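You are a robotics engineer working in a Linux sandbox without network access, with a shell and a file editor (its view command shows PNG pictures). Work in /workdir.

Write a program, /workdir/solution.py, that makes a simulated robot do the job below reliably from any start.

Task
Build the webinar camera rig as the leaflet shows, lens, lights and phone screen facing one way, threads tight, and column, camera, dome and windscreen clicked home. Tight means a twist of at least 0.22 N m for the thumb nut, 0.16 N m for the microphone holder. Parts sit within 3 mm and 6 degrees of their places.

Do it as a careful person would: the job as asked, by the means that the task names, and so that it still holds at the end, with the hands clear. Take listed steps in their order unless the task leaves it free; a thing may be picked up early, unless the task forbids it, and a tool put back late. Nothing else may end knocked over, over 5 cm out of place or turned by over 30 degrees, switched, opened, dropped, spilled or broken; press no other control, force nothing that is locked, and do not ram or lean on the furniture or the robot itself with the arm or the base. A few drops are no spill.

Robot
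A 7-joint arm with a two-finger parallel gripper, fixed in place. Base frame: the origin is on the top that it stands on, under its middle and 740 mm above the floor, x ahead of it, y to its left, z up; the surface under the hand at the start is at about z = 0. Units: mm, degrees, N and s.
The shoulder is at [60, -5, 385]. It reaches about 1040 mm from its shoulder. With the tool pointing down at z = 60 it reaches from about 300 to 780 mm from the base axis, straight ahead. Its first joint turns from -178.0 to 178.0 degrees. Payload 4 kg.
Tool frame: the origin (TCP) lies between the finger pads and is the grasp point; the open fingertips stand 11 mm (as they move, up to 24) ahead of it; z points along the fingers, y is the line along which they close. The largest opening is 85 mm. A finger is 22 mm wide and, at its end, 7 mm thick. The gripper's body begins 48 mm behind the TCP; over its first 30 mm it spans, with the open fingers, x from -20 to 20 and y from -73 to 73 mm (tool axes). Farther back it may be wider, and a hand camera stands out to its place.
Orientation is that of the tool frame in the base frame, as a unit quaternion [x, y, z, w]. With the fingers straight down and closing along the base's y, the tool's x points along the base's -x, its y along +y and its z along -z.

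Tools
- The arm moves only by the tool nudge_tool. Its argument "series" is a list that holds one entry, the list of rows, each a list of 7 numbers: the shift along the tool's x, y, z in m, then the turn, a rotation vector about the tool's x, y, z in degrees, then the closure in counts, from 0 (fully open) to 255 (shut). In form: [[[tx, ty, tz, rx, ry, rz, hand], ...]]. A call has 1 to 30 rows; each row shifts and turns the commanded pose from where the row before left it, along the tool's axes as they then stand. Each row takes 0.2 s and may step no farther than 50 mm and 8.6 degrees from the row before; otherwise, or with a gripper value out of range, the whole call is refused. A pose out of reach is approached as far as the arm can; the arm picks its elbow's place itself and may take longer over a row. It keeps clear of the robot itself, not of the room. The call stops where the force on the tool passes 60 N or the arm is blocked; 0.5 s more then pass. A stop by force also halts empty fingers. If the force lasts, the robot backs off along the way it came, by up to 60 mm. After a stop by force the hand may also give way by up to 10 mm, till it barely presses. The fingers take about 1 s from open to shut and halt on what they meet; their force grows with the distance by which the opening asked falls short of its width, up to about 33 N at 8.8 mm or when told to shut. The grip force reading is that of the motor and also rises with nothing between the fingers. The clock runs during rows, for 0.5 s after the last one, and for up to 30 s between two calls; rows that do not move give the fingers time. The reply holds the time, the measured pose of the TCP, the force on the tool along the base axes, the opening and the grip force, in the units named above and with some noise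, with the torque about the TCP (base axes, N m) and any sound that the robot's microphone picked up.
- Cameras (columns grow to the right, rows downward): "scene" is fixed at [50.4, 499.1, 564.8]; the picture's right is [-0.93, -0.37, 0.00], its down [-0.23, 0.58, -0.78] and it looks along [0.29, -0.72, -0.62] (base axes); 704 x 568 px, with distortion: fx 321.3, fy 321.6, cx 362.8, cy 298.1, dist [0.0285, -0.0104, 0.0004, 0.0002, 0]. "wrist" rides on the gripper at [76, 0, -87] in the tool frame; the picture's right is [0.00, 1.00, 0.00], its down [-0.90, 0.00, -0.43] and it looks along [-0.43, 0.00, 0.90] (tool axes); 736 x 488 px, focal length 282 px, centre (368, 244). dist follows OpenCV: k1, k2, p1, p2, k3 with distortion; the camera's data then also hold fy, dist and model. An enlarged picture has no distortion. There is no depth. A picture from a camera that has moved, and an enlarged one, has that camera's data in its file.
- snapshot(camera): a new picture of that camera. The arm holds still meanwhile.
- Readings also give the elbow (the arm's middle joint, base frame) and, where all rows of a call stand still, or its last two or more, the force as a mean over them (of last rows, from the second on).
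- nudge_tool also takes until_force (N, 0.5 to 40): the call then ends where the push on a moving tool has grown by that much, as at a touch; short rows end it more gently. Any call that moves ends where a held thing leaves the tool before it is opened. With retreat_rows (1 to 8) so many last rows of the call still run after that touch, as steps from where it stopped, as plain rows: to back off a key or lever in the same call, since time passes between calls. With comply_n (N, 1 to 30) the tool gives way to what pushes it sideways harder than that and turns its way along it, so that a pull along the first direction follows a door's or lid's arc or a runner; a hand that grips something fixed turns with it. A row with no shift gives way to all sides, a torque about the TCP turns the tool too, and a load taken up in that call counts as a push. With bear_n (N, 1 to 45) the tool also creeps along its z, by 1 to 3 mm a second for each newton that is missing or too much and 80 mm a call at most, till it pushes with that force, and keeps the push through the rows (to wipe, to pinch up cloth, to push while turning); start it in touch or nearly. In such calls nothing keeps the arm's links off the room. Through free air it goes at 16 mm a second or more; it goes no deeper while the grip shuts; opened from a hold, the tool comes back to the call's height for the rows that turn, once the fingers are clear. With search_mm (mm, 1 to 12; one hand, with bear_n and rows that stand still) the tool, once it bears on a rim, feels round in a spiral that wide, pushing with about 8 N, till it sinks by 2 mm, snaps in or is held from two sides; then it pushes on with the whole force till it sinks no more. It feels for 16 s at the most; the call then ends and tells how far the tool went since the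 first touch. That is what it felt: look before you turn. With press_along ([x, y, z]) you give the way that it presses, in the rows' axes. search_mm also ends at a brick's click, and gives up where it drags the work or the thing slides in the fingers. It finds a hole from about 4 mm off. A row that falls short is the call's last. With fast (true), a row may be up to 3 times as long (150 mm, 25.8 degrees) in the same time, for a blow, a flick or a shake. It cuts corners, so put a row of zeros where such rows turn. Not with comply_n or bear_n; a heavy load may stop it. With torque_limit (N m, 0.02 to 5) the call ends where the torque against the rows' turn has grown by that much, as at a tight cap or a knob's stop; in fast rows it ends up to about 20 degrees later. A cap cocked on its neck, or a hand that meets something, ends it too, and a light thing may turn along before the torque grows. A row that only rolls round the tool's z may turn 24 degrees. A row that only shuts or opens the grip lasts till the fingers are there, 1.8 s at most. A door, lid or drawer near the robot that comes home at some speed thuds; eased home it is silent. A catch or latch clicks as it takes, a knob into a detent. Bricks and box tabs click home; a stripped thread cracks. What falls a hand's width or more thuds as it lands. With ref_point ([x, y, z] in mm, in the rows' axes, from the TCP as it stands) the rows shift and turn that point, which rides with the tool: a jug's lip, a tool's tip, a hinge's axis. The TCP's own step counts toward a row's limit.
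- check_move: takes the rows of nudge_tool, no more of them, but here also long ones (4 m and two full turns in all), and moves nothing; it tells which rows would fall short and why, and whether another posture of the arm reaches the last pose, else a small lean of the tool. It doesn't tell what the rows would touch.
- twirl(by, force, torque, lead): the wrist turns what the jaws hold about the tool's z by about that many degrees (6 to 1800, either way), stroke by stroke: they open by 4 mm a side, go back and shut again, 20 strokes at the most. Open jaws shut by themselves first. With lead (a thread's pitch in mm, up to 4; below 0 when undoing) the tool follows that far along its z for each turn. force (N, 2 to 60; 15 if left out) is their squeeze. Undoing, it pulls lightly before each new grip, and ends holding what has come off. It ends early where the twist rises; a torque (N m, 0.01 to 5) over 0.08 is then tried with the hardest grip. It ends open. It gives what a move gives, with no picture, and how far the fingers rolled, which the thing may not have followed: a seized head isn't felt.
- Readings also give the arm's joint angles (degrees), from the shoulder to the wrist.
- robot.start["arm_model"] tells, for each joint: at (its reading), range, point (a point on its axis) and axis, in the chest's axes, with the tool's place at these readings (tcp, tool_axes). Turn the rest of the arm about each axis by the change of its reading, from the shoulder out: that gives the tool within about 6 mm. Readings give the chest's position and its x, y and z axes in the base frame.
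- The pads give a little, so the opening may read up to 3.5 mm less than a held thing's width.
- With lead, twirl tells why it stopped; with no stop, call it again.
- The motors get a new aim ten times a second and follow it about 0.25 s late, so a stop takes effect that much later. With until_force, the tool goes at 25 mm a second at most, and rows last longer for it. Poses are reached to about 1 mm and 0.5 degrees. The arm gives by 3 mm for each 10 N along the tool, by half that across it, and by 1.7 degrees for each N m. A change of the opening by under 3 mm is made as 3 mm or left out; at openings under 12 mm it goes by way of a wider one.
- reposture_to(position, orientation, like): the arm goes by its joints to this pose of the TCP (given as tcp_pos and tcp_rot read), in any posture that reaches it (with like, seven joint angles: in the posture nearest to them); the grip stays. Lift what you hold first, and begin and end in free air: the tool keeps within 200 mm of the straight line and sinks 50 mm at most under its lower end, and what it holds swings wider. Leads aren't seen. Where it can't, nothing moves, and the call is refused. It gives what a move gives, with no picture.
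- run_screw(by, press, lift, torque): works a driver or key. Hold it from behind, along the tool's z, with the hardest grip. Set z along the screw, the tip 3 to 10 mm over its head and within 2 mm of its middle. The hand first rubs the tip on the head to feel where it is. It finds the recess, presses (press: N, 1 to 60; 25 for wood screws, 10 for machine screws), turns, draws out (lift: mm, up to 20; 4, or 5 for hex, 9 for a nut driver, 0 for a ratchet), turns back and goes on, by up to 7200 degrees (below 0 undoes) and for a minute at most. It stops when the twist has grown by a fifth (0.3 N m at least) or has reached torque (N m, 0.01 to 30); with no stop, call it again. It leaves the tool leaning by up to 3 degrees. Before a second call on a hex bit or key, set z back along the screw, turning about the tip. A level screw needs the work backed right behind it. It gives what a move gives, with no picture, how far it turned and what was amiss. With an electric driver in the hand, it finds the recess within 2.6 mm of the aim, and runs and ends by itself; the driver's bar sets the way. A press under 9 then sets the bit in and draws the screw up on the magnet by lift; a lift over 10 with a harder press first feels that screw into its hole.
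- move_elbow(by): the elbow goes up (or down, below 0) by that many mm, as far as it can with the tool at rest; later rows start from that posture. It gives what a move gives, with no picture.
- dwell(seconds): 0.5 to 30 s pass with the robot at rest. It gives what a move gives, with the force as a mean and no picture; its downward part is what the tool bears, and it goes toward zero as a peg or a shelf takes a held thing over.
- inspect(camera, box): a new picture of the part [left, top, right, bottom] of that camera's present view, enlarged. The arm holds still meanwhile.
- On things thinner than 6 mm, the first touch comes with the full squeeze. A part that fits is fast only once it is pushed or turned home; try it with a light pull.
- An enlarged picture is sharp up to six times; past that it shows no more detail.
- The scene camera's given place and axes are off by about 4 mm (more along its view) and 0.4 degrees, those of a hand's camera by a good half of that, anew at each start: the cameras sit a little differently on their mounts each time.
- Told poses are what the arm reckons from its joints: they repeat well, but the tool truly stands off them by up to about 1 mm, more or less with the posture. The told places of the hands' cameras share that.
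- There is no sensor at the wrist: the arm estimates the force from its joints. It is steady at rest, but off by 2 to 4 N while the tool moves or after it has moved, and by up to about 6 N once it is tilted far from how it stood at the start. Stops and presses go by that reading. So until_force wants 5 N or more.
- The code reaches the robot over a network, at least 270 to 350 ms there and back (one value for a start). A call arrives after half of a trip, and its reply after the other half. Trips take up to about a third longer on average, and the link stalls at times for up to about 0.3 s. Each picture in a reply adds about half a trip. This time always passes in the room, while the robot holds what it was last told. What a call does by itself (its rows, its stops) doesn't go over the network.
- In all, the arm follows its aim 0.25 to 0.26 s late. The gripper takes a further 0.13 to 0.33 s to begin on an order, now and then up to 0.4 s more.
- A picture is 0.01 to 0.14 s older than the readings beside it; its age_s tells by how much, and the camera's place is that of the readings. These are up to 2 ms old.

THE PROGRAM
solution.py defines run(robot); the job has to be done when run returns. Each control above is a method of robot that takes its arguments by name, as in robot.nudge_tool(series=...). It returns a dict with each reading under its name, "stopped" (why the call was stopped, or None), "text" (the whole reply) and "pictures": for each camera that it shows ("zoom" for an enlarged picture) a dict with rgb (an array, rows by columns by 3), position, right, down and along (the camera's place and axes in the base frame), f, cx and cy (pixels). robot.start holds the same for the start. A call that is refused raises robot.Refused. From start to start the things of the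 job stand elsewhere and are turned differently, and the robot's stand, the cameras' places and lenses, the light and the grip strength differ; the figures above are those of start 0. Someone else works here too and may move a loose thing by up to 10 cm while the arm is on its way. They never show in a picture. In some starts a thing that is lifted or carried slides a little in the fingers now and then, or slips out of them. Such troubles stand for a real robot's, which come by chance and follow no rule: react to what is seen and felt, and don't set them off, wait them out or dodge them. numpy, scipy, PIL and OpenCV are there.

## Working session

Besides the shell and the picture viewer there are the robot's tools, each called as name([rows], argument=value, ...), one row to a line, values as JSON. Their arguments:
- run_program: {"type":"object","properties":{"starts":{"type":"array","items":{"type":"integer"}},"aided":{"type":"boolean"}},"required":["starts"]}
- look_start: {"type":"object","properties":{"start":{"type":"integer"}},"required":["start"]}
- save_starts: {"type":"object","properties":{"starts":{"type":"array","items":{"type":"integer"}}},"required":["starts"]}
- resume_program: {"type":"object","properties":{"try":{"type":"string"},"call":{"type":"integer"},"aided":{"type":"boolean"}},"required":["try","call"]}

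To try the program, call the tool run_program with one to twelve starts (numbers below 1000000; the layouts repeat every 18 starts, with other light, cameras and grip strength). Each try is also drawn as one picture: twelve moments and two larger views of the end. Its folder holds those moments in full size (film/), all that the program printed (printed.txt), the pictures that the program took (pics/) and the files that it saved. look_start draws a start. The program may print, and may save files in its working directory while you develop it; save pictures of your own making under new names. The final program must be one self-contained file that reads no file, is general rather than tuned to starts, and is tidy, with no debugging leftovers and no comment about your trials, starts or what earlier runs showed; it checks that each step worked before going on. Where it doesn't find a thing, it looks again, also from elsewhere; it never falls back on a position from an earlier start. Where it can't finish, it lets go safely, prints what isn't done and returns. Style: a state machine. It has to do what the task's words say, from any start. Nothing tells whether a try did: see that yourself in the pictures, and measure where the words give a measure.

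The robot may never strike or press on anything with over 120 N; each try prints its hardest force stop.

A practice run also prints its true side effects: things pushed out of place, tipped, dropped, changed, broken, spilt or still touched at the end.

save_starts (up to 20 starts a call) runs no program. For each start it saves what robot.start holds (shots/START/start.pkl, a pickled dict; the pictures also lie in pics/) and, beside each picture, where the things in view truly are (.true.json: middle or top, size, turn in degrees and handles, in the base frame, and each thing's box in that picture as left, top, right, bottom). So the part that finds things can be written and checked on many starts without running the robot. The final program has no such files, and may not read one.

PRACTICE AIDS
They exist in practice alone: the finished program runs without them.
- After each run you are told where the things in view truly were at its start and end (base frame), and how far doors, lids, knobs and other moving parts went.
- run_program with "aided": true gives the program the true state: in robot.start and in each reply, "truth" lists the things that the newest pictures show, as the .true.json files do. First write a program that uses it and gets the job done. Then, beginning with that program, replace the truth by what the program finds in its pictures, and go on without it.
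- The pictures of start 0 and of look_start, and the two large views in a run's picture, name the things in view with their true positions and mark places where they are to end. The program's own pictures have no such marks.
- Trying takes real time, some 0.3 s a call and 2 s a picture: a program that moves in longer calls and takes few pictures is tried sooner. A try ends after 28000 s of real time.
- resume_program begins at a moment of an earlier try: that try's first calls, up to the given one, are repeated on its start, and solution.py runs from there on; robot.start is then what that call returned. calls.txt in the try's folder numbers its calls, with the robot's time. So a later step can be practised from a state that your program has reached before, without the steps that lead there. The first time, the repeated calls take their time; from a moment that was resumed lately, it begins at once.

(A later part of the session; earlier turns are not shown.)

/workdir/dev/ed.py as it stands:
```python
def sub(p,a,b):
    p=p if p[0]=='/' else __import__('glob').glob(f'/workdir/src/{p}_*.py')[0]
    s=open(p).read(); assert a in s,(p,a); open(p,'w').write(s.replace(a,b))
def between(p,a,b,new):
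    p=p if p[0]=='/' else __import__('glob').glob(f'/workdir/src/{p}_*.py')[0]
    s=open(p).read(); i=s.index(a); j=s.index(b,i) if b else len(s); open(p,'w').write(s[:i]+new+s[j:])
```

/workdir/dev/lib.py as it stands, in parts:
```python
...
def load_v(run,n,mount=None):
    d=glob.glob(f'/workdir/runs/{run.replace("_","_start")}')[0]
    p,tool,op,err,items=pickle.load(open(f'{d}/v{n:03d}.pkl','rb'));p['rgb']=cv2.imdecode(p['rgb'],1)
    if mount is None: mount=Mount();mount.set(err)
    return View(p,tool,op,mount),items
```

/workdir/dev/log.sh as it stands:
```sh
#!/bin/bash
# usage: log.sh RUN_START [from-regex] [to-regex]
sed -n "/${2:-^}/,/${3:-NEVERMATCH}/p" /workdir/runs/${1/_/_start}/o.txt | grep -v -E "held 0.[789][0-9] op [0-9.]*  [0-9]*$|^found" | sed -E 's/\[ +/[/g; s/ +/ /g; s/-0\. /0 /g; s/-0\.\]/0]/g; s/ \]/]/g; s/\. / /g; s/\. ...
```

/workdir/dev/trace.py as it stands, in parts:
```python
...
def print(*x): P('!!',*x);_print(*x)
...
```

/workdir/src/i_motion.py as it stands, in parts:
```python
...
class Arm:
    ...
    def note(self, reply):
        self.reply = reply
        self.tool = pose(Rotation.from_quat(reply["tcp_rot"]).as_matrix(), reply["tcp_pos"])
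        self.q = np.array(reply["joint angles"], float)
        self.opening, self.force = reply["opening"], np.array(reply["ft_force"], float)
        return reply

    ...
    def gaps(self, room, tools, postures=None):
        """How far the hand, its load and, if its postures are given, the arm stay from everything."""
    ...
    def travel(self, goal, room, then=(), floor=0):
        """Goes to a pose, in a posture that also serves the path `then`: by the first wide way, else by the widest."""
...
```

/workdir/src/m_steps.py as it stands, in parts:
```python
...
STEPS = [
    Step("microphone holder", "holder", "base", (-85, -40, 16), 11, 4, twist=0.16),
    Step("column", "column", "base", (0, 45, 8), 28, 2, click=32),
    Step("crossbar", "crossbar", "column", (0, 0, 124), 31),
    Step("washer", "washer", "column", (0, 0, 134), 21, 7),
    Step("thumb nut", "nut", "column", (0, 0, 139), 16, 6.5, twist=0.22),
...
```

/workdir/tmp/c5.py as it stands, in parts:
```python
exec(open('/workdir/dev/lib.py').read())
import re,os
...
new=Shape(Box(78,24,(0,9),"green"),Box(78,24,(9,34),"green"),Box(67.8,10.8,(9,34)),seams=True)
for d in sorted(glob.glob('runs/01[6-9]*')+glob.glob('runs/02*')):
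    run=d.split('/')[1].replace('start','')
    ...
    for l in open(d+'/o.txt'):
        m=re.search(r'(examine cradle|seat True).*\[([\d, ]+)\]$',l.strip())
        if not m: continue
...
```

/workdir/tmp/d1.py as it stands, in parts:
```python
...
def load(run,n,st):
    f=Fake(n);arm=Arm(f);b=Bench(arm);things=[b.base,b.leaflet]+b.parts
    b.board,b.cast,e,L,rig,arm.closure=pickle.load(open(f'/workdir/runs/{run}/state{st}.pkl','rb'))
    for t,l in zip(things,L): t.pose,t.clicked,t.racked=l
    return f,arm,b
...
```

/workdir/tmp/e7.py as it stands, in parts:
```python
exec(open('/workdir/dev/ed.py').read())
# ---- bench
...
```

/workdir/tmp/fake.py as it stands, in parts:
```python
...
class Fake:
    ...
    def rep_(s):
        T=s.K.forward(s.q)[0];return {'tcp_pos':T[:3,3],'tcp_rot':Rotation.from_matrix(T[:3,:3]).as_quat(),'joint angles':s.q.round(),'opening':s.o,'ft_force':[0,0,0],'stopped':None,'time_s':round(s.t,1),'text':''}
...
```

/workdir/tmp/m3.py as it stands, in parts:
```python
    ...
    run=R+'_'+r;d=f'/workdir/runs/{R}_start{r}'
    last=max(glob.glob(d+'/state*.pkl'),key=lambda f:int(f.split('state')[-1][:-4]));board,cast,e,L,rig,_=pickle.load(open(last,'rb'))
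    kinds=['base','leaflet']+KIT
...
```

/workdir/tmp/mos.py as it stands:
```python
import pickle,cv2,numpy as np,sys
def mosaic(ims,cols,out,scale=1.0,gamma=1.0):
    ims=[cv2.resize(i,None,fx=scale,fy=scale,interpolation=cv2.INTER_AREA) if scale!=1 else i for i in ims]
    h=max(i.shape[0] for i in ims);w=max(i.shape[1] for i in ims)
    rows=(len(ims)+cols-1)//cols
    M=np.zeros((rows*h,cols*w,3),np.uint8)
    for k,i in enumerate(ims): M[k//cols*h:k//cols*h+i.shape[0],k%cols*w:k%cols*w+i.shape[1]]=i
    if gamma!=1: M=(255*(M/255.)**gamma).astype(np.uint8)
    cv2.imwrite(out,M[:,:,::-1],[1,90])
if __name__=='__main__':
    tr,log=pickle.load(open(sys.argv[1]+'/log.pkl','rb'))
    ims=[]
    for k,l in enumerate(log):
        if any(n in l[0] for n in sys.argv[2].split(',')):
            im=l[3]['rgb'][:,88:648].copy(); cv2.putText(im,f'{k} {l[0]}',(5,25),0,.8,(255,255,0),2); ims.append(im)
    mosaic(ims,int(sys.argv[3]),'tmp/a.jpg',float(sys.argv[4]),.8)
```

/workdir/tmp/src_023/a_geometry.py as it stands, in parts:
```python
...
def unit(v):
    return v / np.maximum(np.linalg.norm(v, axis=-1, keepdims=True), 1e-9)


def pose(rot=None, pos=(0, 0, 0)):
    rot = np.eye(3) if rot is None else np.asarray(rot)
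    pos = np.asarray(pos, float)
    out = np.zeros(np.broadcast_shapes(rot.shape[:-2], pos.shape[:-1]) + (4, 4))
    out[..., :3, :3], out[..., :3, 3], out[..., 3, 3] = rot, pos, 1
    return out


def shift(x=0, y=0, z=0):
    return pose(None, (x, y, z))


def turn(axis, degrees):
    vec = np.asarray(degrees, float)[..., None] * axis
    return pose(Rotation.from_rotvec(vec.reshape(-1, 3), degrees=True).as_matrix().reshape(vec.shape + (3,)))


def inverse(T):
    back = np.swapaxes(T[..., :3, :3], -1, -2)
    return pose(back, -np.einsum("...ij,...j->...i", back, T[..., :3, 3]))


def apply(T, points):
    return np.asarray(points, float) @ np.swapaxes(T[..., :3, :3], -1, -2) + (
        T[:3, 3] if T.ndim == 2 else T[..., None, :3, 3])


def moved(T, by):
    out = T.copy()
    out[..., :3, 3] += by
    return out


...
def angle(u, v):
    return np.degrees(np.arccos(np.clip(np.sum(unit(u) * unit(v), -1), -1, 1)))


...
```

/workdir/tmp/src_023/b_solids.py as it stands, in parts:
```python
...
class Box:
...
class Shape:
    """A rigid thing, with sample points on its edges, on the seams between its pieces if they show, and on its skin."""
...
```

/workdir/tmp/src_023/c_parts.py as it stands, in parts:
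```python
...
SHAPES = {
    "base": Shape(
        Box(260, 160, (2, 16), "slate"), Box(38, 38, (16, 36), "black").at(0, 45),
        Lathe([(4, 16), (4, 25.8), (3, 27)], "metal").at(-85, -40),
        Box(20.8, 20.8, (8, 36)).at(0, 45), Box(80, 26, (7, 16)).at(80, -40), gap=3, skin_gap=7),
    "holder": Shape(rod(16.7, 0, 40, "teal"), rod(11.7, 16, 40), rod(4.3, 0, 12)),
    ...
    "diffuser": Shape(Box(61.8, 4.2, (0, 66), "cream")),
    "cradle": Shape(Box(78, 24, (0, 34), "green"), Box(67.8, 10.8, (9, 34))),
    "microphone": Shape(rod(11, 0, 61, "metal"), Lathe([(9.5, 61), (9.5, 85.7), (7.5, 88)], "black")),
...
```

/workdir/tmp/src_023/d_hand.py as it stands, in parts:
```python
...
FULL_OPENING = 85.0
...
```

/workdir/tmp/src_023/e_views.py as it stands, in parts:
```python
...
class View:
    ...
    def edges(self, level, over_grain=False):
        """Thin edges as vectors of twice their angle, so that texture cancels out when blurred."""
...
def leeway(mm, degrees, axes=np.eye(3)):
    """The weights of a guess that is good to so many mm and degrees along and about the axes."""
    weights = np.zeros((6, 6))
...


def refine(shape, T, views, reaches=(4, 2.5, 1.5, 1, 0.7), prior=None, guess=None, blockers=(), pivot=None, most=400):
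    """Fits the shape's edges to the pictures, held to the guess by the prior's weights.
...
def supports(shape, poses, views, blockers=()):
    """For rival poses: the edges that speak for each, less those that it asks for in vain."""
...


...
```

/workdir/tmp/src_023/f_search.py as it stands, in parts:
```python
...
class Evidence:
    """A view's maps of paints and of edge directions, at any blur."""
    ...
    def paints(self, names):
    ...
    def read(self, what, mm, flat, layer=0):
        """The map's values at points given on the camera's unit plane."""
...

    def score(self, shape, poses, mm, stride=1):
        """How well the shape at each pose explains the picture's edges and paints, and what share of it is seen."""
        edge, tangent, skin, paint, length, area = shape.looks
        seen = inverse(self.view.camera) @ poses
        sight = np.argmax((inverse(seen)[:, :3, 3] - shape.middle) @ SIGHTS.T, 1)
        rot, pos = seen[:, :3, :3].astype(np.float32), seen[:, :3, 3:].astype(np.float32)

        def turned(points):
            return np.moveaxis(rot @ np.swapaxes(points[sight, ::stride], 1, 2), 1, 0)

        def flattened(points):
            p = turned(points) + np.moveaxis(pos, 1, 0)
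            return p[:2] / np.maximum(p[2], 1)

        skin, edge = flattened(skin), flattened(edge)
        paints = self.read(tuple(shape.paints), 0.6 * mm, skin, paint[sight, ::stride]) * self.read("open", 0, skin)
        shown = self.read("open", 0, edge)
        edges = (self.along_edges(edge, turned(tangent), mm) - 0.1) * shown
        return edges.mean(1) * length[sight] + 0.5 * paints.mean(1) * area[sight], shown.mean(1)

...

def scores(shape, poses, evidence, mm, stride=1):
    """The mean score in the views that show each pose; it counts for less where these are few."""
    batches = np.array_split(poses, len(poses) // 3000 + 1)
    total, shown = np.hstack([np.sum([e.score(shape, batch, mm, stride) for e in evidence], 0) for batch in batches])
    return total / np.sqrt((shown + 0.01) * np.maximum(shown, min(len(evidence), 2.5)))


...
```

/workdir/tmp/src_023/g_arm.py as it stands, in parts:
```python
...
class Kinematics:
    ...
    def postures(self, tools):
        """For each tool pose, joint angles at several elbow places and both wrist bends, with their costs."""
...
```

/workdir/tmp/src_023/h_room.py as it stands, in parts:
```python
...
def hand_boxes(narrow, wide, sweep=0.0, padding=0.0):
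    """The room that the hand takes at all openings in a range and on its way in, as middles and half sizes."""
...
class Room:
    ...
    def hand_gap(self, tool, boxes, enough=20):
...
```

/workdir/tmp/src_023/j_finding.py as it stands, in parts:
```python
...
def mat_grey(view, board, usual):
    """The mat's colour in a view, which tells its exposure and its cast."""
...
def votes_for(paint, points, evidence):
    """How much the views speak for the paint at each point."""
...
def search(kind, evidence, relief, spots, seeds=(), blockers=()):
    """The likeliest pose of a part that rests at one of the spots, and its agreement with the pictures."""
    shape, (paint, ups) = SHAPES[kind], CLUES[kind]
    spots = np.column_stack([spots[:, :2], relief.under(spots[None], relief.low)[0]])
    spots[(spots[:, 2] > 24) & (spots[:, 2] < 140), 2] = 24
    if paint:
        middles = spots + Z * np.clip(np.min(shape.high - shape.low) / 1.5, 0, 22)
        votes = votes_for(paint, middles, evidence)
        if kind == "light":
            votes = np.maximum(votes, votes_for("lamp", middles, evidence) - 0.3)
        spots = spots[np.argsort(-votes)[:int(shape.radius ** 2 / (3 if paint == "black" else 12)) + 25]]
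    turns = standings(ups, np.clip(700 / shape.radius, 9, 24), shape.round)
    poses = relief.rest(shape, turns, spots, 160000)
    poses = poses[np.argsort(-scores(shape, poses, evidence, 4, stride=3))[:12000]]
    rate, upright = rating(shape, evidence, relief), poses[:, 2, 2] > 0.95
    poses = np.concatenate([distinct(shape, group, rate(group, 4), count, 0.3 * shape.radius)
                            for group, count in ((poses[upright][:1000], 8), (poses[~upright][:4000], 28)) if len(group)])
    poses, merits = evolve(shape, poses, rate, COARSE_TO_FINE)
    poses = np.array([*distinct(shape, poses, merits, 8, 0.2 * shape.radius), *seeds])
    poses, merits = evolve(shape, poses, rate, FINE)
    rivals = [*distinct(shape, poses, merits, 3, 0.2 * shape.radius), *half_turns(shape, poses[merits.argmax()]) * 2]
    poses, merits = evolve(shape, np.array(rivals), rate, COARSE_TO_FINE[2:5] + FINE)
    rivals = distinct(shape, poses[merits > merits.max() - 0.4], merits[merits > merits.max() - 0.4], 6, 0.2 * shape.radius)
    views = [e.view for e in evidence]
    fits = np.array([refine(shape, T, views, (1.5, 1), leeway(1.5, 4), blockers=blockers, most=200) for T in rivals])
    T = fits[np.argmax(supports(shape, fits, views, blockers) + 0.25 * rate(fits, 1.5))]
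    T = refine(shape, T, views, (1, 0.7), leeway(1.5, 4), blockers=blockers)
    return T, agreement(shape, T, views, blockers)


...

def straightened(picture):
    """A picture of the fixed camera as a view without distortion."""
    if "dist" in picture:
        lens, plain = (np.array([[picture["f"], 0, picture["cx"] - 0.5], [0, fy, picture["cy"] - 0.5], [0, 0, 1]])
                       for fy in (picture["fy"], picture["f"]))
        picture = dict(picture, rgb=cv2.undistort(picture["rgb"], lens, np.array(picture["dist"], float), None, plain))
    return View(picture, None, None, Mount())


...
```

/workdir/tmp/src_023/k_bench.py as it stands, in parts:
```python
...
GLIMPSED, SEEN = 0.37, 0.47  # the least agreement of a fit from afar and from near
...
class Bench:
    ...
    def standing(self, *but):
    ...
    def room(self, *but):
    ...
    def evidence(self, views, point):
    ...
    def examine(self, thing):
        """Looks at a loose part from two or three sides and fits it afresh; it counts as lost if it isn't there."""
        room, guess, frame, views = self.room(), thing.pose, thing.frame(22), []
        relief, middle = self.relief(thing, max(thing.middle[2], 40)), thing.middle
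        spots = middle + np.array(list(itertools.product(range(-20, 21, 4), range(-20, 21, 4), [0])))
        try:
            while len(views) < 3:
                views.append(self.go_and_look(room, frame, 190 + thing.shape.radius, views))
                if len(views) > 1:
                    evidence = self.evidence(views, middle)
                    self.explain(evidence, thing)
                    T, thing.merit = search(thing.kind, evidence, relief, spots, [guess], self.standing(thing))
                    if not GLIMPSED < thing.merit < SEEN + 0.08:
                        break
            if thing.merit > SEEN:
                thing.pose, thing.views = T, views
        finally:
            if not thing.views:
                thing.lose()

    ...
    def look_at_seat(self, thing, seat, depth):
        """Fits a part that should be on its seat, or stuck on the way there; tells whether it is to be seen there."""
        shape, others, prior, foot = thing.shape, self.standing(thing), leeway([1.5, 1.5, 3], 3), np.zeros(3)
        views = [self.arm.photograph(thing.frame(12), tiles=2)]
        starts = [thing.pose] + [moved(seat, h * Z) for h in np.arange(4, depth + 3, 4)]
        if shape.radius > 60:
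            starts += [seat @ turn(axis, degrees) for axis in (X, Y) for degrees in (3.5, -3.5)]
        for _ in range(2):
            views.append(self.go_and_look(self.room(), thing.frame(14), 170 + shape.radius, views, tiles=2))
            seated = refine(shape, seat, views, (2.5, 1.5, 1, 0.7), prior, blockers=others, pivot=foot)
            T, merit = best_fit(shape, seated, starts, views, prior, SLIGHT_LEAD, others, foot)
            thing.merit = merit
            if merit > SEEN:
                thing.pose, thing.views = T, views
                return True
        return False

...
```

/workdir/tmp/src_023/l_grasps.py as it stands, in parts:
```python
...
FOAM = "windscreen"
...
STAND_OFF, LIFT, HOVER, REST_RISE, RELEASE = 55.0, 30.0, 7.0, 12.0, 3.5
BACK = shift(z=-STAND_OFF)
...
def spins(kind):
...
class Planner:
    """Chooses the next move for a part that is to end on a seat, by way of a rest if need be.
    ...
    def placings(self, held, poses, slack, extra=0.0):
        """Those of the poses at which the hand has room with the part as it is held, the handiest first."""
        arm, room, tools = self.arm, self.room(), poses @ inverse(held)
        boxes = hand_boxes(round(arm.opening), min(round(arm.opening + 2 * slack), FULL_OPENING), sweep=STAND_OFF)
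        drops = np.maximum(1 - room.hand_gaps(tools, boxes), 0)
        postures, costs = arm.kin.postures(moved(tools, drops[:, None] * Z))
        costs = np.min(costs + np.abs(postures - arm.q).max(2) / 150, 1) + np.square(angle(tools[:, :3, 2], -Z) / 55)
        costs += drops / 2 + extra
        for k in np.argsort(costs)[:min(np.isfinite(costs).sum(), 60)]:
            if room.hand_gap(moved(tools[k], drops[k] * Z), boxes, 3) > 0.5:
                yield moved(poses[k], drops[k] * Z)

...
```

View /workdir/tmp/a.jpg

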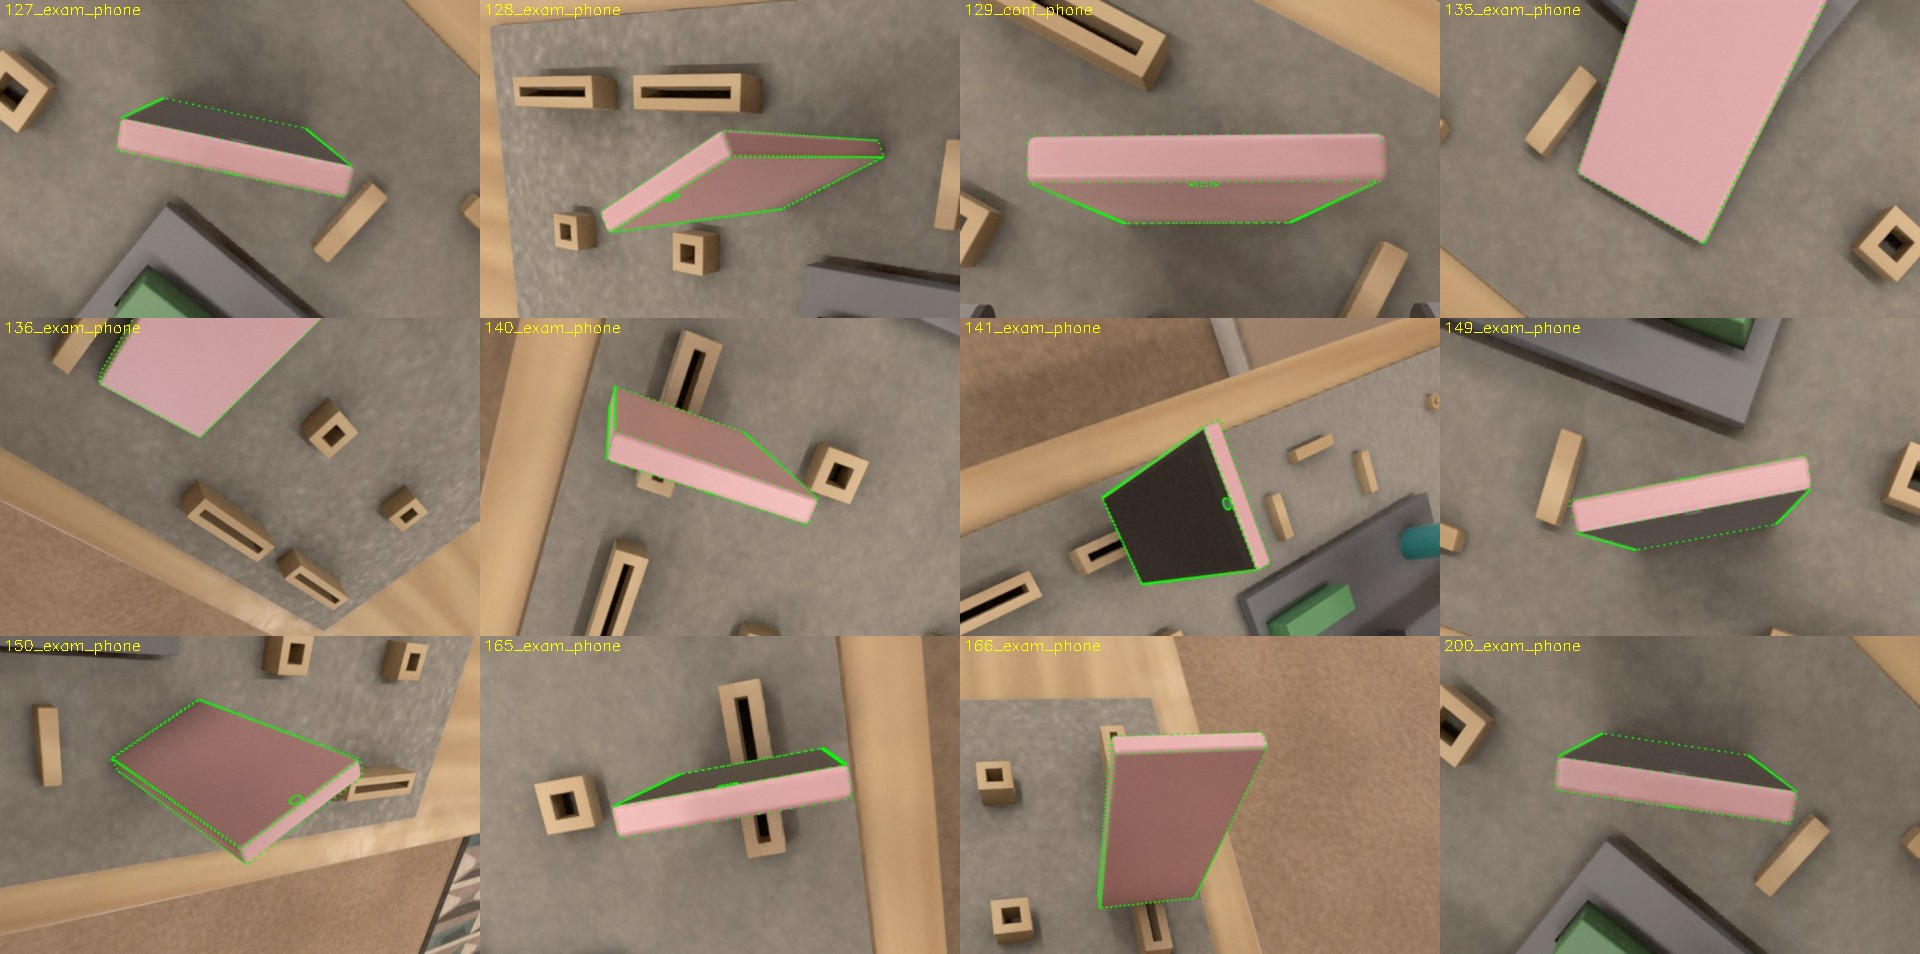

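```bash
cd /workdir; cat > tmp/e1.py <<'E'
exec(open('/workdir/dev/ed.py').read())
sub('c','''Shape(Box(78, 24, (0, 34), "green"), Box(67.8, 10.8, (9, 34))),''','''Shape(Box(78, 24, (0, 9), "green"), Box(78, 24, (9, 34), "green"), Box(67.8, 10.8, (9, 34)), seams=True),''')
sub('f','def score(self, shape, poses, mm, stride=1):','def score(self, shape, poses, mm, stride, edge_weight):')
sub('f','return edges.mean(1) * length[sight] + 0.5','return edge_weight * edges.mean(1) * length[sight] + 0.5')
sub('f','def scores(shape, poses, evidence, mm, stride=1):','def scores(shape, poses, evidence, mm, stride=1, edge_weight=1):')
sub('f','''    total, shown = np.hstack([np.sum([e.score(shape, batch, mm, stride) for e in evidence], 0) for batch in batches])
''','''    total, shown = np.hstack([np.sum([e.score(shape, batch, mm, stride, edge_weight) for e in evidence], 0)
                              for batch in batches])
''')
sub('j','''def straightened(picture):''','''def right_way_round(kind, T, evidence, blockers):
    """The pose or its look-alike, whichever the pictures speak for, and whether they leave no doubt of that."""
    shape, axis = SHAPES[kind], {"holder": X, "cradle": X, "phone": Z}.get(kind)
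    if axis is None:
        return T, True
    twins = np.array([T, T @ shift(*shape.middle) @ turn(axis, 180) @ shift(*-shape.middle)])
    if kind == "phone":
        merits = scores(shape, twins, evidence, 1.5, edge_weight=0)
    else:
        merits = supports(shape, twins, [e.view for e in evidence], blockers)
    return twins[int(merits[1] > merits[0] + 0.02)], np.ptp(merits) > 0.05


def straightened(picture):''')
sub('l','''        boxes = hand_boxes(round(arm.opening), min(round(arm.opening + 2 * slack), FULL_OPENING), sweep=STAND_OFF)
        drops''','''        width = round(2 * self.part.shape.high[0] if self.part.kind == FOAM else arm.opening)
        boxes = hand_boxes(width, min(width + 2 * slack, FULL_OPENING), sweep=STAND_OFF)
        drops''')
E
python3 tmp/e1.py; cat > tmp/c6.py <<'E'
exec(open('/workdir/dev/lib.py').read())
import re,os
kind=sys.argv[1];sh=SHAPES[kind];res=[]
for d in sorted(glob.glob('runs/01[6-9]*')+glob.glob('runs/02*')):
    run=d.split('/')[1].replace('start','')
    st=sorted(glob.glob(d+'/state*.pkl'))
    if not os.path.exists(d+'/o.txt') or not st: continue
    board,cast=pickle.load(open(st[0],'rb'))[:2]
    for l in open(d+'/o.txt'):
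        m=re.search(r'(examine '+kind+r'|seat True).*\[([\d, ]+)\]$',l.strip())
        if not m: continue
        ns=[int(x) for x in m[2].replace(',',' ').split()]
        if not glob.glob(f'{d}/v{ns[0]:03d}_*{kind}.jpg'): continue
        vs=[load_v(run,n) for n in ns];T=vs[0][1][0][1];V=[v for v,_ in vs]
        tw=np.array([T,T@shift(*sh.middle)@turn(Z if kind=='phone' else X,180)@shift(*-sh.middle)])
        if kind=='phone':
            ev=[Evidence(v,mat_grey(v,board,cast),np.linalg.norm(v.eye-T[:3,3])) for v in V];mm=scores(sh,tw,ev,1.5,edge_weight=0)
        else: mm=supports(sh,tw,V)
        res.append(f'{run} {m[1][:4]}{ns[0]} t{angle(T[:3,2],Z):.0f} {mm[0]-mm[1]:.2f}')
for k in range(0,len(res),5): print(' | '.join(res[k:k+5]))
E
OMP_NUM_THREADS=1 timeout 250 python3 tmp/c6.py holder; OMP_NUM_THREADS=1 timeout 250 python3 tmp/c6.py phone
```

```text
017_36 exam6 t0 0.19 | 017_36 seat11 t0 0.14 | 017_36 seat13 t0 0.18 | 017_37 exam1 t0 0.17 | 017_37 seat6 t0 0.14
017_37 seat8 t0 0.17 | 017_38 exam6 t0 0.19 | 017_38 seat12 t0 0.17 | 017_38 seat14 t0 0.16 | 017_39 exam1 t23 0.14
017_39 seat6 t0 0.28 | 017_39 seat8 t0 0.16 | 017_40 exam1 t0 0.16 | 017_40 seat8 t0 0.16 | 017_40 seat10 t0 0.18
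017_41 exam12 t0 0.19 | 017_41 seat18 t0 0.19 | 017_41 seat20 t0 0.17 | 018_42 exam1 t0 0.22 | 018_42 seat8 t1 0.20
018_42 seat10 t0 0.19 | 018_43 exam1 t0 0.16 | 018_43 seat7 t0 0.19 | 018_43 seat9 t0 0.19 | 018_44 exam1 t0 0.18
018_44 seat6 t0 0.18 | 018_44 seat8 t0 0.14 | 018_45 exam1 t1 0.14 | 018_45 seat6 t0 0.16 | 018_45 seat8 t0 0.15
018_46 exam6 t0 0.21 | 018_46 seat11 t0 0.15 | 018_46 seat13 t0 0.17 | 018_47 exam1 t0 0.20 | 018_47 seat6 t0 0.16
018_47 seat8 t0 0.18 | 019_42 exam1 t0 0.21 | 019_42 seat7 t1 0.12 | 019_42 seat9 t0 0.15 | 019_44 exam1 t0 0.17
019_44 seat6 t0 0.17 | 019_44 seat8 t0 0.19 | 019_45 exam1 t0 0.18 | 019_45 seat6 t0 0.16 | 019_45 seat8 t0 0.16
019_47 exam1 t0 0.20 | 019_47 seat6 t0 0.18 | 019_47 seat8 t0 0.16 | 020_42 exam1 t0 0.19 | 020_42 seat8 t0 0.16
020_42 seat10 t0 0.18 | 020_44 exam1 t0 0.19 | 020_44 seat7 t0 0.17 | 020_44 seat9 t0 0.15 | 020_45 exam1 t0 0.18
020_45 seat6 t0 0.16 | 020_45 seat8 t0 0.19 | 020_47 exam1 t0 0.18 | 020_47 seat6 t0 0.17 | 020_47 seat8 t0 0.18
022_42 exam1 t0 0.17 | 022_42 seat6 t0 0.14 | 022_42 seat8 t0 0.17 | 022_43 exam1 t0 0.14 | 022_43 seat7 t0 0.20
022_43 seat9 t0 0.18 | 022_44 exam1 t0 0.18 | 022_44 seat6 t0 0.13 | 022_44 seat8 t0 0.18 | 022_45 exam1 t0 0.17
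022_45 seat6 t0 0.17 | 022_45 seat8 t0 0.18 | 022_46 exam1 t0 0.19 | 022_46 seat7 t0 0.16 | 022_46 seat9 t0 0.17
022_47 exam1 t0 0.19 | 022_47 seat6 t0 0.18 | 022_47 seat8 t0 0.18 | 023_48 exam1 t0 0.19 | 023_48 seat6 t0 0.19
023_48 seat8 t0 0.18 | 023_49 exam1 t0 0.20 | 023_49 seat7 t0 0.20 | 023_49 seat9 t0 0.19 | 023_50 exam1 t0 0.20
023_50 seat7 t0 0.18 | 023_50 seat9 t0 0.16 | 023_51 exam1 t0 0.19 | 023_51 seat6 t0 0.17 | 023_51 seat8 t0 0.15
023_52 exam11 t0 0.20 | 023_52 seat16 t0 0.27 | 023_52 seat18 t0 0.19 | 023_53 exam1 t0 0.14 | 023_53 seat6 t0 0.15
023_53 seat8 t0 0.18
017_40 seat179 t0 0.22 | 017_40 exam193 t0 0.18 | 017_40 seat201 t1 0.90 | 018_42 seat114 t0 0.00 | 018_42 seat121 t0 0.79
018_43 seat109 t0 -0.02 | 018_43 seat116 t3 0.33 | 018_44 seat109 t0 -0.24 | 018_44 seat114 t0 0.35 | 018_45 seat115 t0 -0.16
018_45 seat120 t0 0.82 | 018_46 seat117 t0 0.30 | 018_46 seat122 t1 0.80 | 018_47 seat108 t1 -0.04 | 018_47 seat114 t3 0.94
018_47 seat121 t0 0.75 | 019_42 seat16 t1 -0.03 | 019_44 seat16 t0 -0.00 | 019_45 seat15 t0 -0.00 | 019_47 seat16 t1 -0.00
020_42 seat19 t1 -0.02 | 020_44 seat16 t0 -0.00 | 020_45 seat15 t0 -0.00 | 020_47 seat15 t1 -0.00 | 022_42 seat15 t1 -0.02
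022_43 seat18 t0 -0.00 | 022_44 seat15 t0 -0.00 | 022_45 seat16 t0 -0.00 | 022_46 seat16 t0 -0.00 | 022_47 seat15 t1 -0.00
023_48 seat115 t0 -0.22 | 023_48 seat120 t2 0.24 | 023_48 seat126 t0 0.81 | 023_49 seat109 t0 -0.16 | 023_49 seat115 t1 0.80
023_50 seat122 t0 -0.20 | 023_50 seat127 t0 0.76 | 023_51 seat109 t0 -0.30 | 023_51 exam127 t0 -0.00 | 023_51 exam135 t66 1.22
023_51 exam140 t0 0.35 | 023_51 exam149 t0 -0.37 | 023_51 exam154 t90 1.32 | 023_51 exam160 t91 1.65 | 023_51 exam165 t0 0.47
023_51 exam175 t90 1.14 | 023_51 exam181 t90 1.41 | 023_51 exam186 t90 1.49 | 023_51 exam191 t91 1.44 | 023_51 exam200 t0 -0.06
023_52 seat121 t0 0.14 | 023_52 seat126 t0 0.78 | 023_53 seat110 t0 0.17 | 023_53 seat116 t0 0.78
```

```bash
cd /workdir; cat > tmp/c7.py <<'E'
exec(open('/workdir/dev/lib.py').read())
sh=SHAPES['phone'];d='runs/023_start51';board,cast=pickle.load(open(sorted(glob.glob(d+'/state*.pkl'))[0],'rb'))[:2]
ims=[]
for n in (127,128,200,201):
    v,it=load_v('023_51',n);T=it[0][1]
    tw=np.array([T,T@shift(*sh.middle)@turn(Z,180)@shift(*-sh.middle)])
    e=Evidence(v,mat_grey(v,board,cast),np.linalg.norm(v.eye-T[:3,3]))
    print(n,e.score(sh,tw,1.5,1,0),apply(inverse(T),v.eye))
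    p=e.paints(['pink','black']);ims+=[cv2.resize(np.uint8(np.dstack([(p[0]+1)*127,(p[1]+1)*127,0*p[0]])),(400,266))]
mosaic(ims,4,'/workdir/tmp/a.jpg')
E
OMP_NUM_THREADS=1 timeout 250 python3 tmp/c7.py
```

```text
127 (array([0.04, 0.04], dtype=float32), array([1., 1.], dtype=float32)) [ -5.86  23.06 337.03]
128 (array([0.08, 0.08], dtype=float32), array([1., 1.], dtype=float32)) [134.34 -53.84 295.45]
200 (array([0.04, 0.04], dtype=float32), array([1., 1.], dtype=float32)) [ -4.55  23.25 332.63]
201 (array([-0.03,  0.08], dtype=float32), array([1., 1.], dtype=float32)) [131.7  -62.01 290.4 ]
```

View /workdir/tmp/a.jpg

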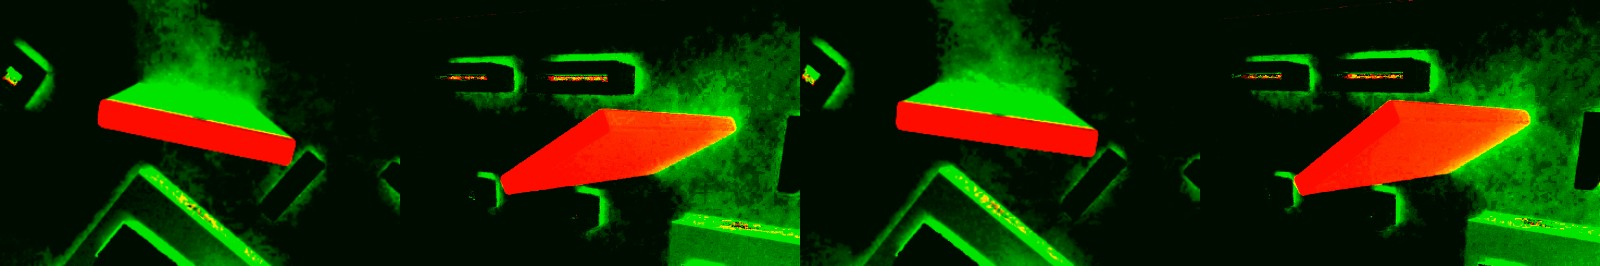

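```bash
cd /workdir; cp tmp/src_023/f_search.py src/f_search.py; cat > tmp/e1.py <<'E'
exec(open('/workdir/dev/ed.py').read())
between('j','def right_way_round','def straightened','''def pink_back(T, evidence):
    """How much the views speak for a phone's pink back being on the side where a pose has it."""
    merit = 0
    for e in evidence:
        side = unit(apply(inverse(T), e.view.eye) - SHAPES["phone"].middle)[1]
        face = apply(T, list(itertools.product((-20, 0, 20), [4.4 * np.sign(side)], (45, 60, 75, 90, 105))))
        merit += np.clip(side, -0.3, 0.3) * votes_for("pink", face, [e]).mean()
    return merit


def right_way_round(kind, T, evidence, blockers):
    """The pose or its look-alike, whichever the pictures speak for, and whether they leave no doubt of that."""
    shape, axis = SHAPES[kind], {"holder": X, "cradle": X, "phone": Z}.get(kind)
    if axis is None:
        return T, True
    twin = T @ shift(*shape.middle) @ turn(axis, 180) @ shift(*-shape.middle)
    if kind == "phone":
        lead = pink_back(T, evidence)
    else:
        lead = np.subtract(*supports(shape, (T, twin), [e.view for e in evidence], blockers))
    return T if lead > -0.02 else twin, abs(lead) > 0.05


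''')
sub('j','''    T = refine(shape, T, views, (1, 0.7), leeway(1.5, 4), blockers=blockers)
''','''    T = refine(shape, right_way_round(kind, T, evidence, blockers)[0], views, (1, 0.7), leeway(1.5, 4), blockers=blockers)
''')
sub('k','''                    if not GLIMPSED < thing.merit < SEEN + 0.08:
                        break
''','''                    sure = thing.merit > SEEN + 0.08 and right_way_round(thing.kind, T, evidence, self.standing(thing))[1]
                    if sure or thing.merit < GLIMPSED:
                        break
''')
sub('k','''            if merit > SEEN:
                thing.pose, thing.views = T, views
                return True
''','''            if merit > SEEN:
                thing.pose, thing.views = right_way_round(thing.kind, T, self.evidence(views, T[:3, 3]), others)[0], views
                return True
''')
E
python3 tmp/e1.py; sed -i "s/mm=scores(sh,tw,ev,1.5,edge_weight=0)/mm=[pink_back(T,ev),0]/; s/_\*{kind}.jpg/_*_{kind}.jpg/" tmp/c6.py; OMP_NUM_THREADS=1 timeout 250 python3 tmp/c6.py phone; W=170 dev/log.sh 023_50 "== right light" "== left diff"; ls runs/023_start51/state*; cat tmp/d2.py
```

```text
017_40 exam193 t0 0.10 | 017_40 seat201 t1 0.33 | 018_42 seat121 t0 0.34 | 018_43 seat116 t3 0.27 | 018_44 seat114 t0 0.24
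018_45 seat120 t0 0.34 | 018_46 seat122 t1 0.34 | 018_47 seat114 t3 0.32 | 018_47 seat121 t0 0.30 | 023_48 seat120 t2 0.18
023_48 seat126 t0 0.32 | 023_49 seat115 t1 0.35 | 023_50 seat127 t0 0.33 | 023_51 exam127 t0 -0.15 | 023_51 exam135 t66 0.19
023_51 exam140 t0 0.19 | 023_51 exam149 t0 -0.22 | 023_51 exam154 t90 0.41 | 023_51 exam160 t91 0.35 | 023_51 exam165 t0 0.20
023_51 exam175 t90 0.51 | 023_51 exam181 t90 0.35 | 023_51 exam186 t90 0.35 | 023_51 exam191 t91 0.35 | 023_51 exam200 t0 -0.17
023_52 seat126 t0 0.34 | 023_53 seat116 t0 0.33
== right light call 358 base [0 0 0][0 0 0] t 922.30 cpu 206 real 1909
 examine light 0.71 [367 27 21] tilt 88 [0.8 0.1 -0.1][-2.8 1.2 -0.2] [75 76]
 plan rest 6.21 tilt 47>45 w 56.0 slack 7.0 at [32 15.6 45] [-96.1 -148.6 44.4] cpu 214
 confirm True 0.86 [0.2 0.3 0.5][3 -1.3 0] 77
 held 0.80 op 56.10 [0.1 -0.2 -0.4][0 1.3 -0.4] 78
 held 0.87 op 56.10 [-0.3 0 0.6][0.4 -2 0.5] 79
 #377 [5] t=965 h=0.9 F=[-2.0 0.0 1.4] row 8: TOUCH 
 examine light 0.66 [-95 -112 44] tilt 90 [-1.2 -0.4 -0.7][0.3 0.4 0.6] [80 81]
 plan final 9.66 tilt 30>90 w 56.0 slack 7.0 at [46.5 -0.8 45] cpu 219
 confirm True 0.82 [0 0 0.5][0 -0.2 0.1] 82
!! right light: no clear way with the part
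 #399 [5] t=1008 h=0.6 F=[0.0 0.8 1.0] row 8: TOUCH 
 examine light 0.72 [49 -120 45] tilt 90 [-0.8 0.7 0.2][0.4 0.1 -0.3] [86 87]
 plan rest 2.70 tilt 0>0 w 56.0 slack 7.0 at [27.5 0 45] [-127.8 -101.8 44.4] cpu 228
 confirm True 0.89 [0.5 -0.5 0.1][-0.4 -0.2 -0.1] 88
 held SLID 0.91 op 56.10 [-1.3 0 1.4][0.5 -0.1 0.3] 89
 #418 [5] t=1046 h=0.3 F=[-0.1 -0.3 0.8] row 8: TOUCH 
 examine light 0.59 [-93 -120 46] tilt 86 [-3.4 0.1 -1.8][-1.6 6 0.9] [91 92]
 plan final 4.98 tilt 71>15 w 14.0 slack 7.0 at [-0.6 5 65.7] cpu 231
 confirm True 0.56 [0.1 0 0][0.6 -0.2 -0.7] 93
 held SLID 0.82 op 14.10 [0 0.5 2.7][0.3 4.7 -1] 94
 aligned: seat moved [1.1 0.3 0.1] off [-0.1 0.4 19.2][-0.1 -0.1 0]
 #441 [7] t=1090 h=0.6 F=[-0.2 0.9 3.0] row 9: TOUCH 
 inserted [-0.3 0.2 0.6][-0.1 -0.1 0] 
 seat True 0.72 [0.5 -0.3 0.2][-0.7 0 -0.7] [96 97]
== left diffuser call 448 base [0 0 0][0 0 0] t 1096.50 cpu 235 real 2146
runs/023_start51/state101.pkl
runs/023_start51/state130.pkl
runs/023_start51/state154.pkl
runs/023_start51/state198.pkl
runs/023_start51/state226.pkl
runs/023_start51/state261.pkl
runs/023_start51/state29.pkl
runs/023_start51/state319.pkl
runs/023_start51/state368.pkl
runs/023_start51/state393.pkl
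runs/023_start51/state417.pkl
runs/023_start51/state478.pkl
runs/023_start51/state506.pkl
runs/023_start51/state72.pkl
__name__='x';exec(open('/workdir/tmp/d1.py').read())
f,arm,b=load('017_start40',4,580)
V,items=load_v('017_40',int(sys.argv[1]))
Q,c=arm.kin.postures(V.tool[None]);f.q=Q[0][c[0].argmin()];f.o=V.opening;arm.note(f.rep_())
part=[t for t in b.parts if t.kind=='cradle'][0];part.pose=None;held=inverse(V.tool)@items[0][1];arm.load=(part.shape,held)
step=STEPS[11];seat=b.base.pose@step.place
pl=Planner(arm,b,part,step,seat,[]);room=b.room()
print(arm.q,V.opening)
poses=moved(seat,3*Z)@spins('cradle')
print([ (room.hand_gap(T@inverse(held),hand_boxes(78,85,sweep=55),20)) for T in poses])
for T in pl.placings(held,poses,3.5):
    T=moved(T,-3*Z);tool=T@inverse(held);goal=moved(tool,(step.depth+HOVER+6)*Z)
    ends=arm.ends(goal,[tool,tool@BACK]);print('ends',ends,[arm.gaps(room,goal[None],[e]) for e in ends],arm.gaps(room,arm.tool[None],[arm.q]))
    old=arm.width
    def ic(room,tools,post):
        r=old(room,tools,post);print(r,tools[:,2,3].max().round(),arm.gaps(room,tools,post).round().astype(int));return r
    arm.width=ic
    print(arm.travel(goal,room,[tool,tool@BACK]));break
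```

```bash
cd /workdir; cat tmp/d1.py | head -40; cat > tmp/d3.py <<'E'
__name__='x';exec(open('/workdir/tmp/d1.py').read())
run,state,vn,k,kind=sys.argv[1],int(sys.argv[2]),int(sys.argv[3]),int(sys.argv[4]),sys.argv[5]
f,arm,b=load(run.replace('_','_start'),4,state)
V,items=load_v(run,vn)
Q,c=arm.kin.postures(V.tool[None]);f.q=Q[0][c[0].argmin()];f.o=V.opening;arm.note(f.rep_())
T0=items[0][1]
part=min([t for t in b.parts if t.kind==kind],key=lambda t:t.pose[2,3]);part.pose=None;held=inverse(V.tool)@T0;arm.load=(part.shape,held)
step=STEPS[k];sup=b.base if step.on=='base' else [t for t in b.parts if t.kind==step.on][0];seat=sup.pose@step.place
pl=Planner(arm,b,part,step,seat,[]);room=b.room()
print(arm.q,V.opening)
poses=moved(seat,3*Z)@spins(kind)
print([ (room.hand_gap(T@inverse(held),hand_boxes(round(V.opening),min(85,round(V.opening)+7),sweep=55),20)) for T in poses])
for T in pl.placings(held,poses,3.5):
    T=moved(T,-3*Z);tool=T@inverse(held);goal=moved(tool,(step.depth+HOVER+6)*Z)
    ends=arm.ends(goal,[tool,tool@BACK]);print('ends',ends,[arm.gaps(room,goal[None],[e]) for e in ends],arm.gaps(room,arm.tool[None],[arm.q]))
    old=arm.width;n=[0]
    def ic(room,tools,post):
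        r=old(room,tools,post);n[0]+=1
        if n[0]%6==1 and n[0]<40:print(r,tools[:,2,3].max().round(),arm.gaps(room,tools,post).round().astype(int))
        return r
    arm.width=ic
    print(arm.travel(goal,room,[tool,tool@BACK]),n);break
E
OMP_NUM_THREADS=1 timeout 250 python3 tmp/d3.py 023_51 417 91 11 cradle;  OMP_NUM_THREADS=1 timeout 250 python3 tmp/d3.py 023_50 358 83 8 light
```

```text
exec(open('/workdir/tmp/fake.py').read())
def load(run,n,st):
    f=Fake(n);arm=Arm(f);b=Bench(arm);things=[b.base,b.leaflet]+b.parts
    b.board,b.cast,e,L,rig,arm.closure=pickle.load(open(f'/workdir/runs/{run}/state{st}.pkl','rb'))
    for t,l in zip(things,L): t.pose,t.clicked,t.racked=l
    return f,arm,b
if __name__=='__main__':
  for run,n,st,v,kind in (('015_3',3,150,32,'column'),('015_14',14,353,75,'light')):
    f,arm,b=load(run.replace('_','_start'),n,st)
    V,items=load_v(run,v)
    th=[t for t in b.parts if t.kind==kind]
    if kind=='column': th[0].pose=items[0][1];th=th[0]
    else: th=[t for t in th if t.pose[2,3]<100][0]
    Q,c=arm.kin.postures(V.tool[None]);print(np.c_[Q[0],c[0]])
    f.q=Q[0][c[0].argmin()];f.o=V.opening;arm.note(f.rep_())
    room=b.room();print('gap now',arm.gaps(room,arm.tool[None],arm.q[None]))
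    cands=list(itertools.islice(choose_vantage(arm,room,th.frame(22),190+th.shape.radius,[V.eye] if kind=='column' else []),30));print(len(cands))
    for T in cands[:8]:
        q=f.q.copy();t0=time.time();r=arm.travel(T,room);print(r,T[:3,3],angle(T[:3,2],-Z),time.time()-t0,len(arm.ends(T,())));f.q=q;arm.note(f.rep_())
[  97.   67.   31.  117. -157.   51.  143.] 77.9
[np.float64(-28.942549157960983), np.float64(7.618390082518914)]
ends [] [] [16.97]
False [0]
[ 40.  74.   0.  38. -19.  93. -36.] 56.1
[np.float64(3.6139734629412033)]
ends [array([109.48,  69.9 ,   0.07, 102.02,  40.23,  95.77, -84.9 ]), array([ 99.24,  71.6 , -14.7 , 101.61,  45.81, 104.7 , -94.67]), array([119.86,  70.73,  14.93, 102.44,  33.35,  87.91, -74.37])] [array([13.]), array([13.]), array([13.])] [18.59]
-6.95441024220969 216.0 [19 19 19 20 20 14 10 14  4 -2 -7 -7 -7 -7 -7 -5 -6 -3  1 -1  3  6 13 13 13]
-8.23753283128882 216.0 [19 19 19 19  5  5 -5 -7 -8 -7 -6 -3  2  2 -6 -6 -7 -5 -3 -4 -4 13 13 13 13]
15.0 430.0 [19 19 20 20 20 20 20 20 20 20 20 20 20 20 20 20 20 20 20 20 20 20 20 20 20 20 20 20 20 20 20 20 20 20 20 20 20 20 20 20 20 13 13]
True [13]
```

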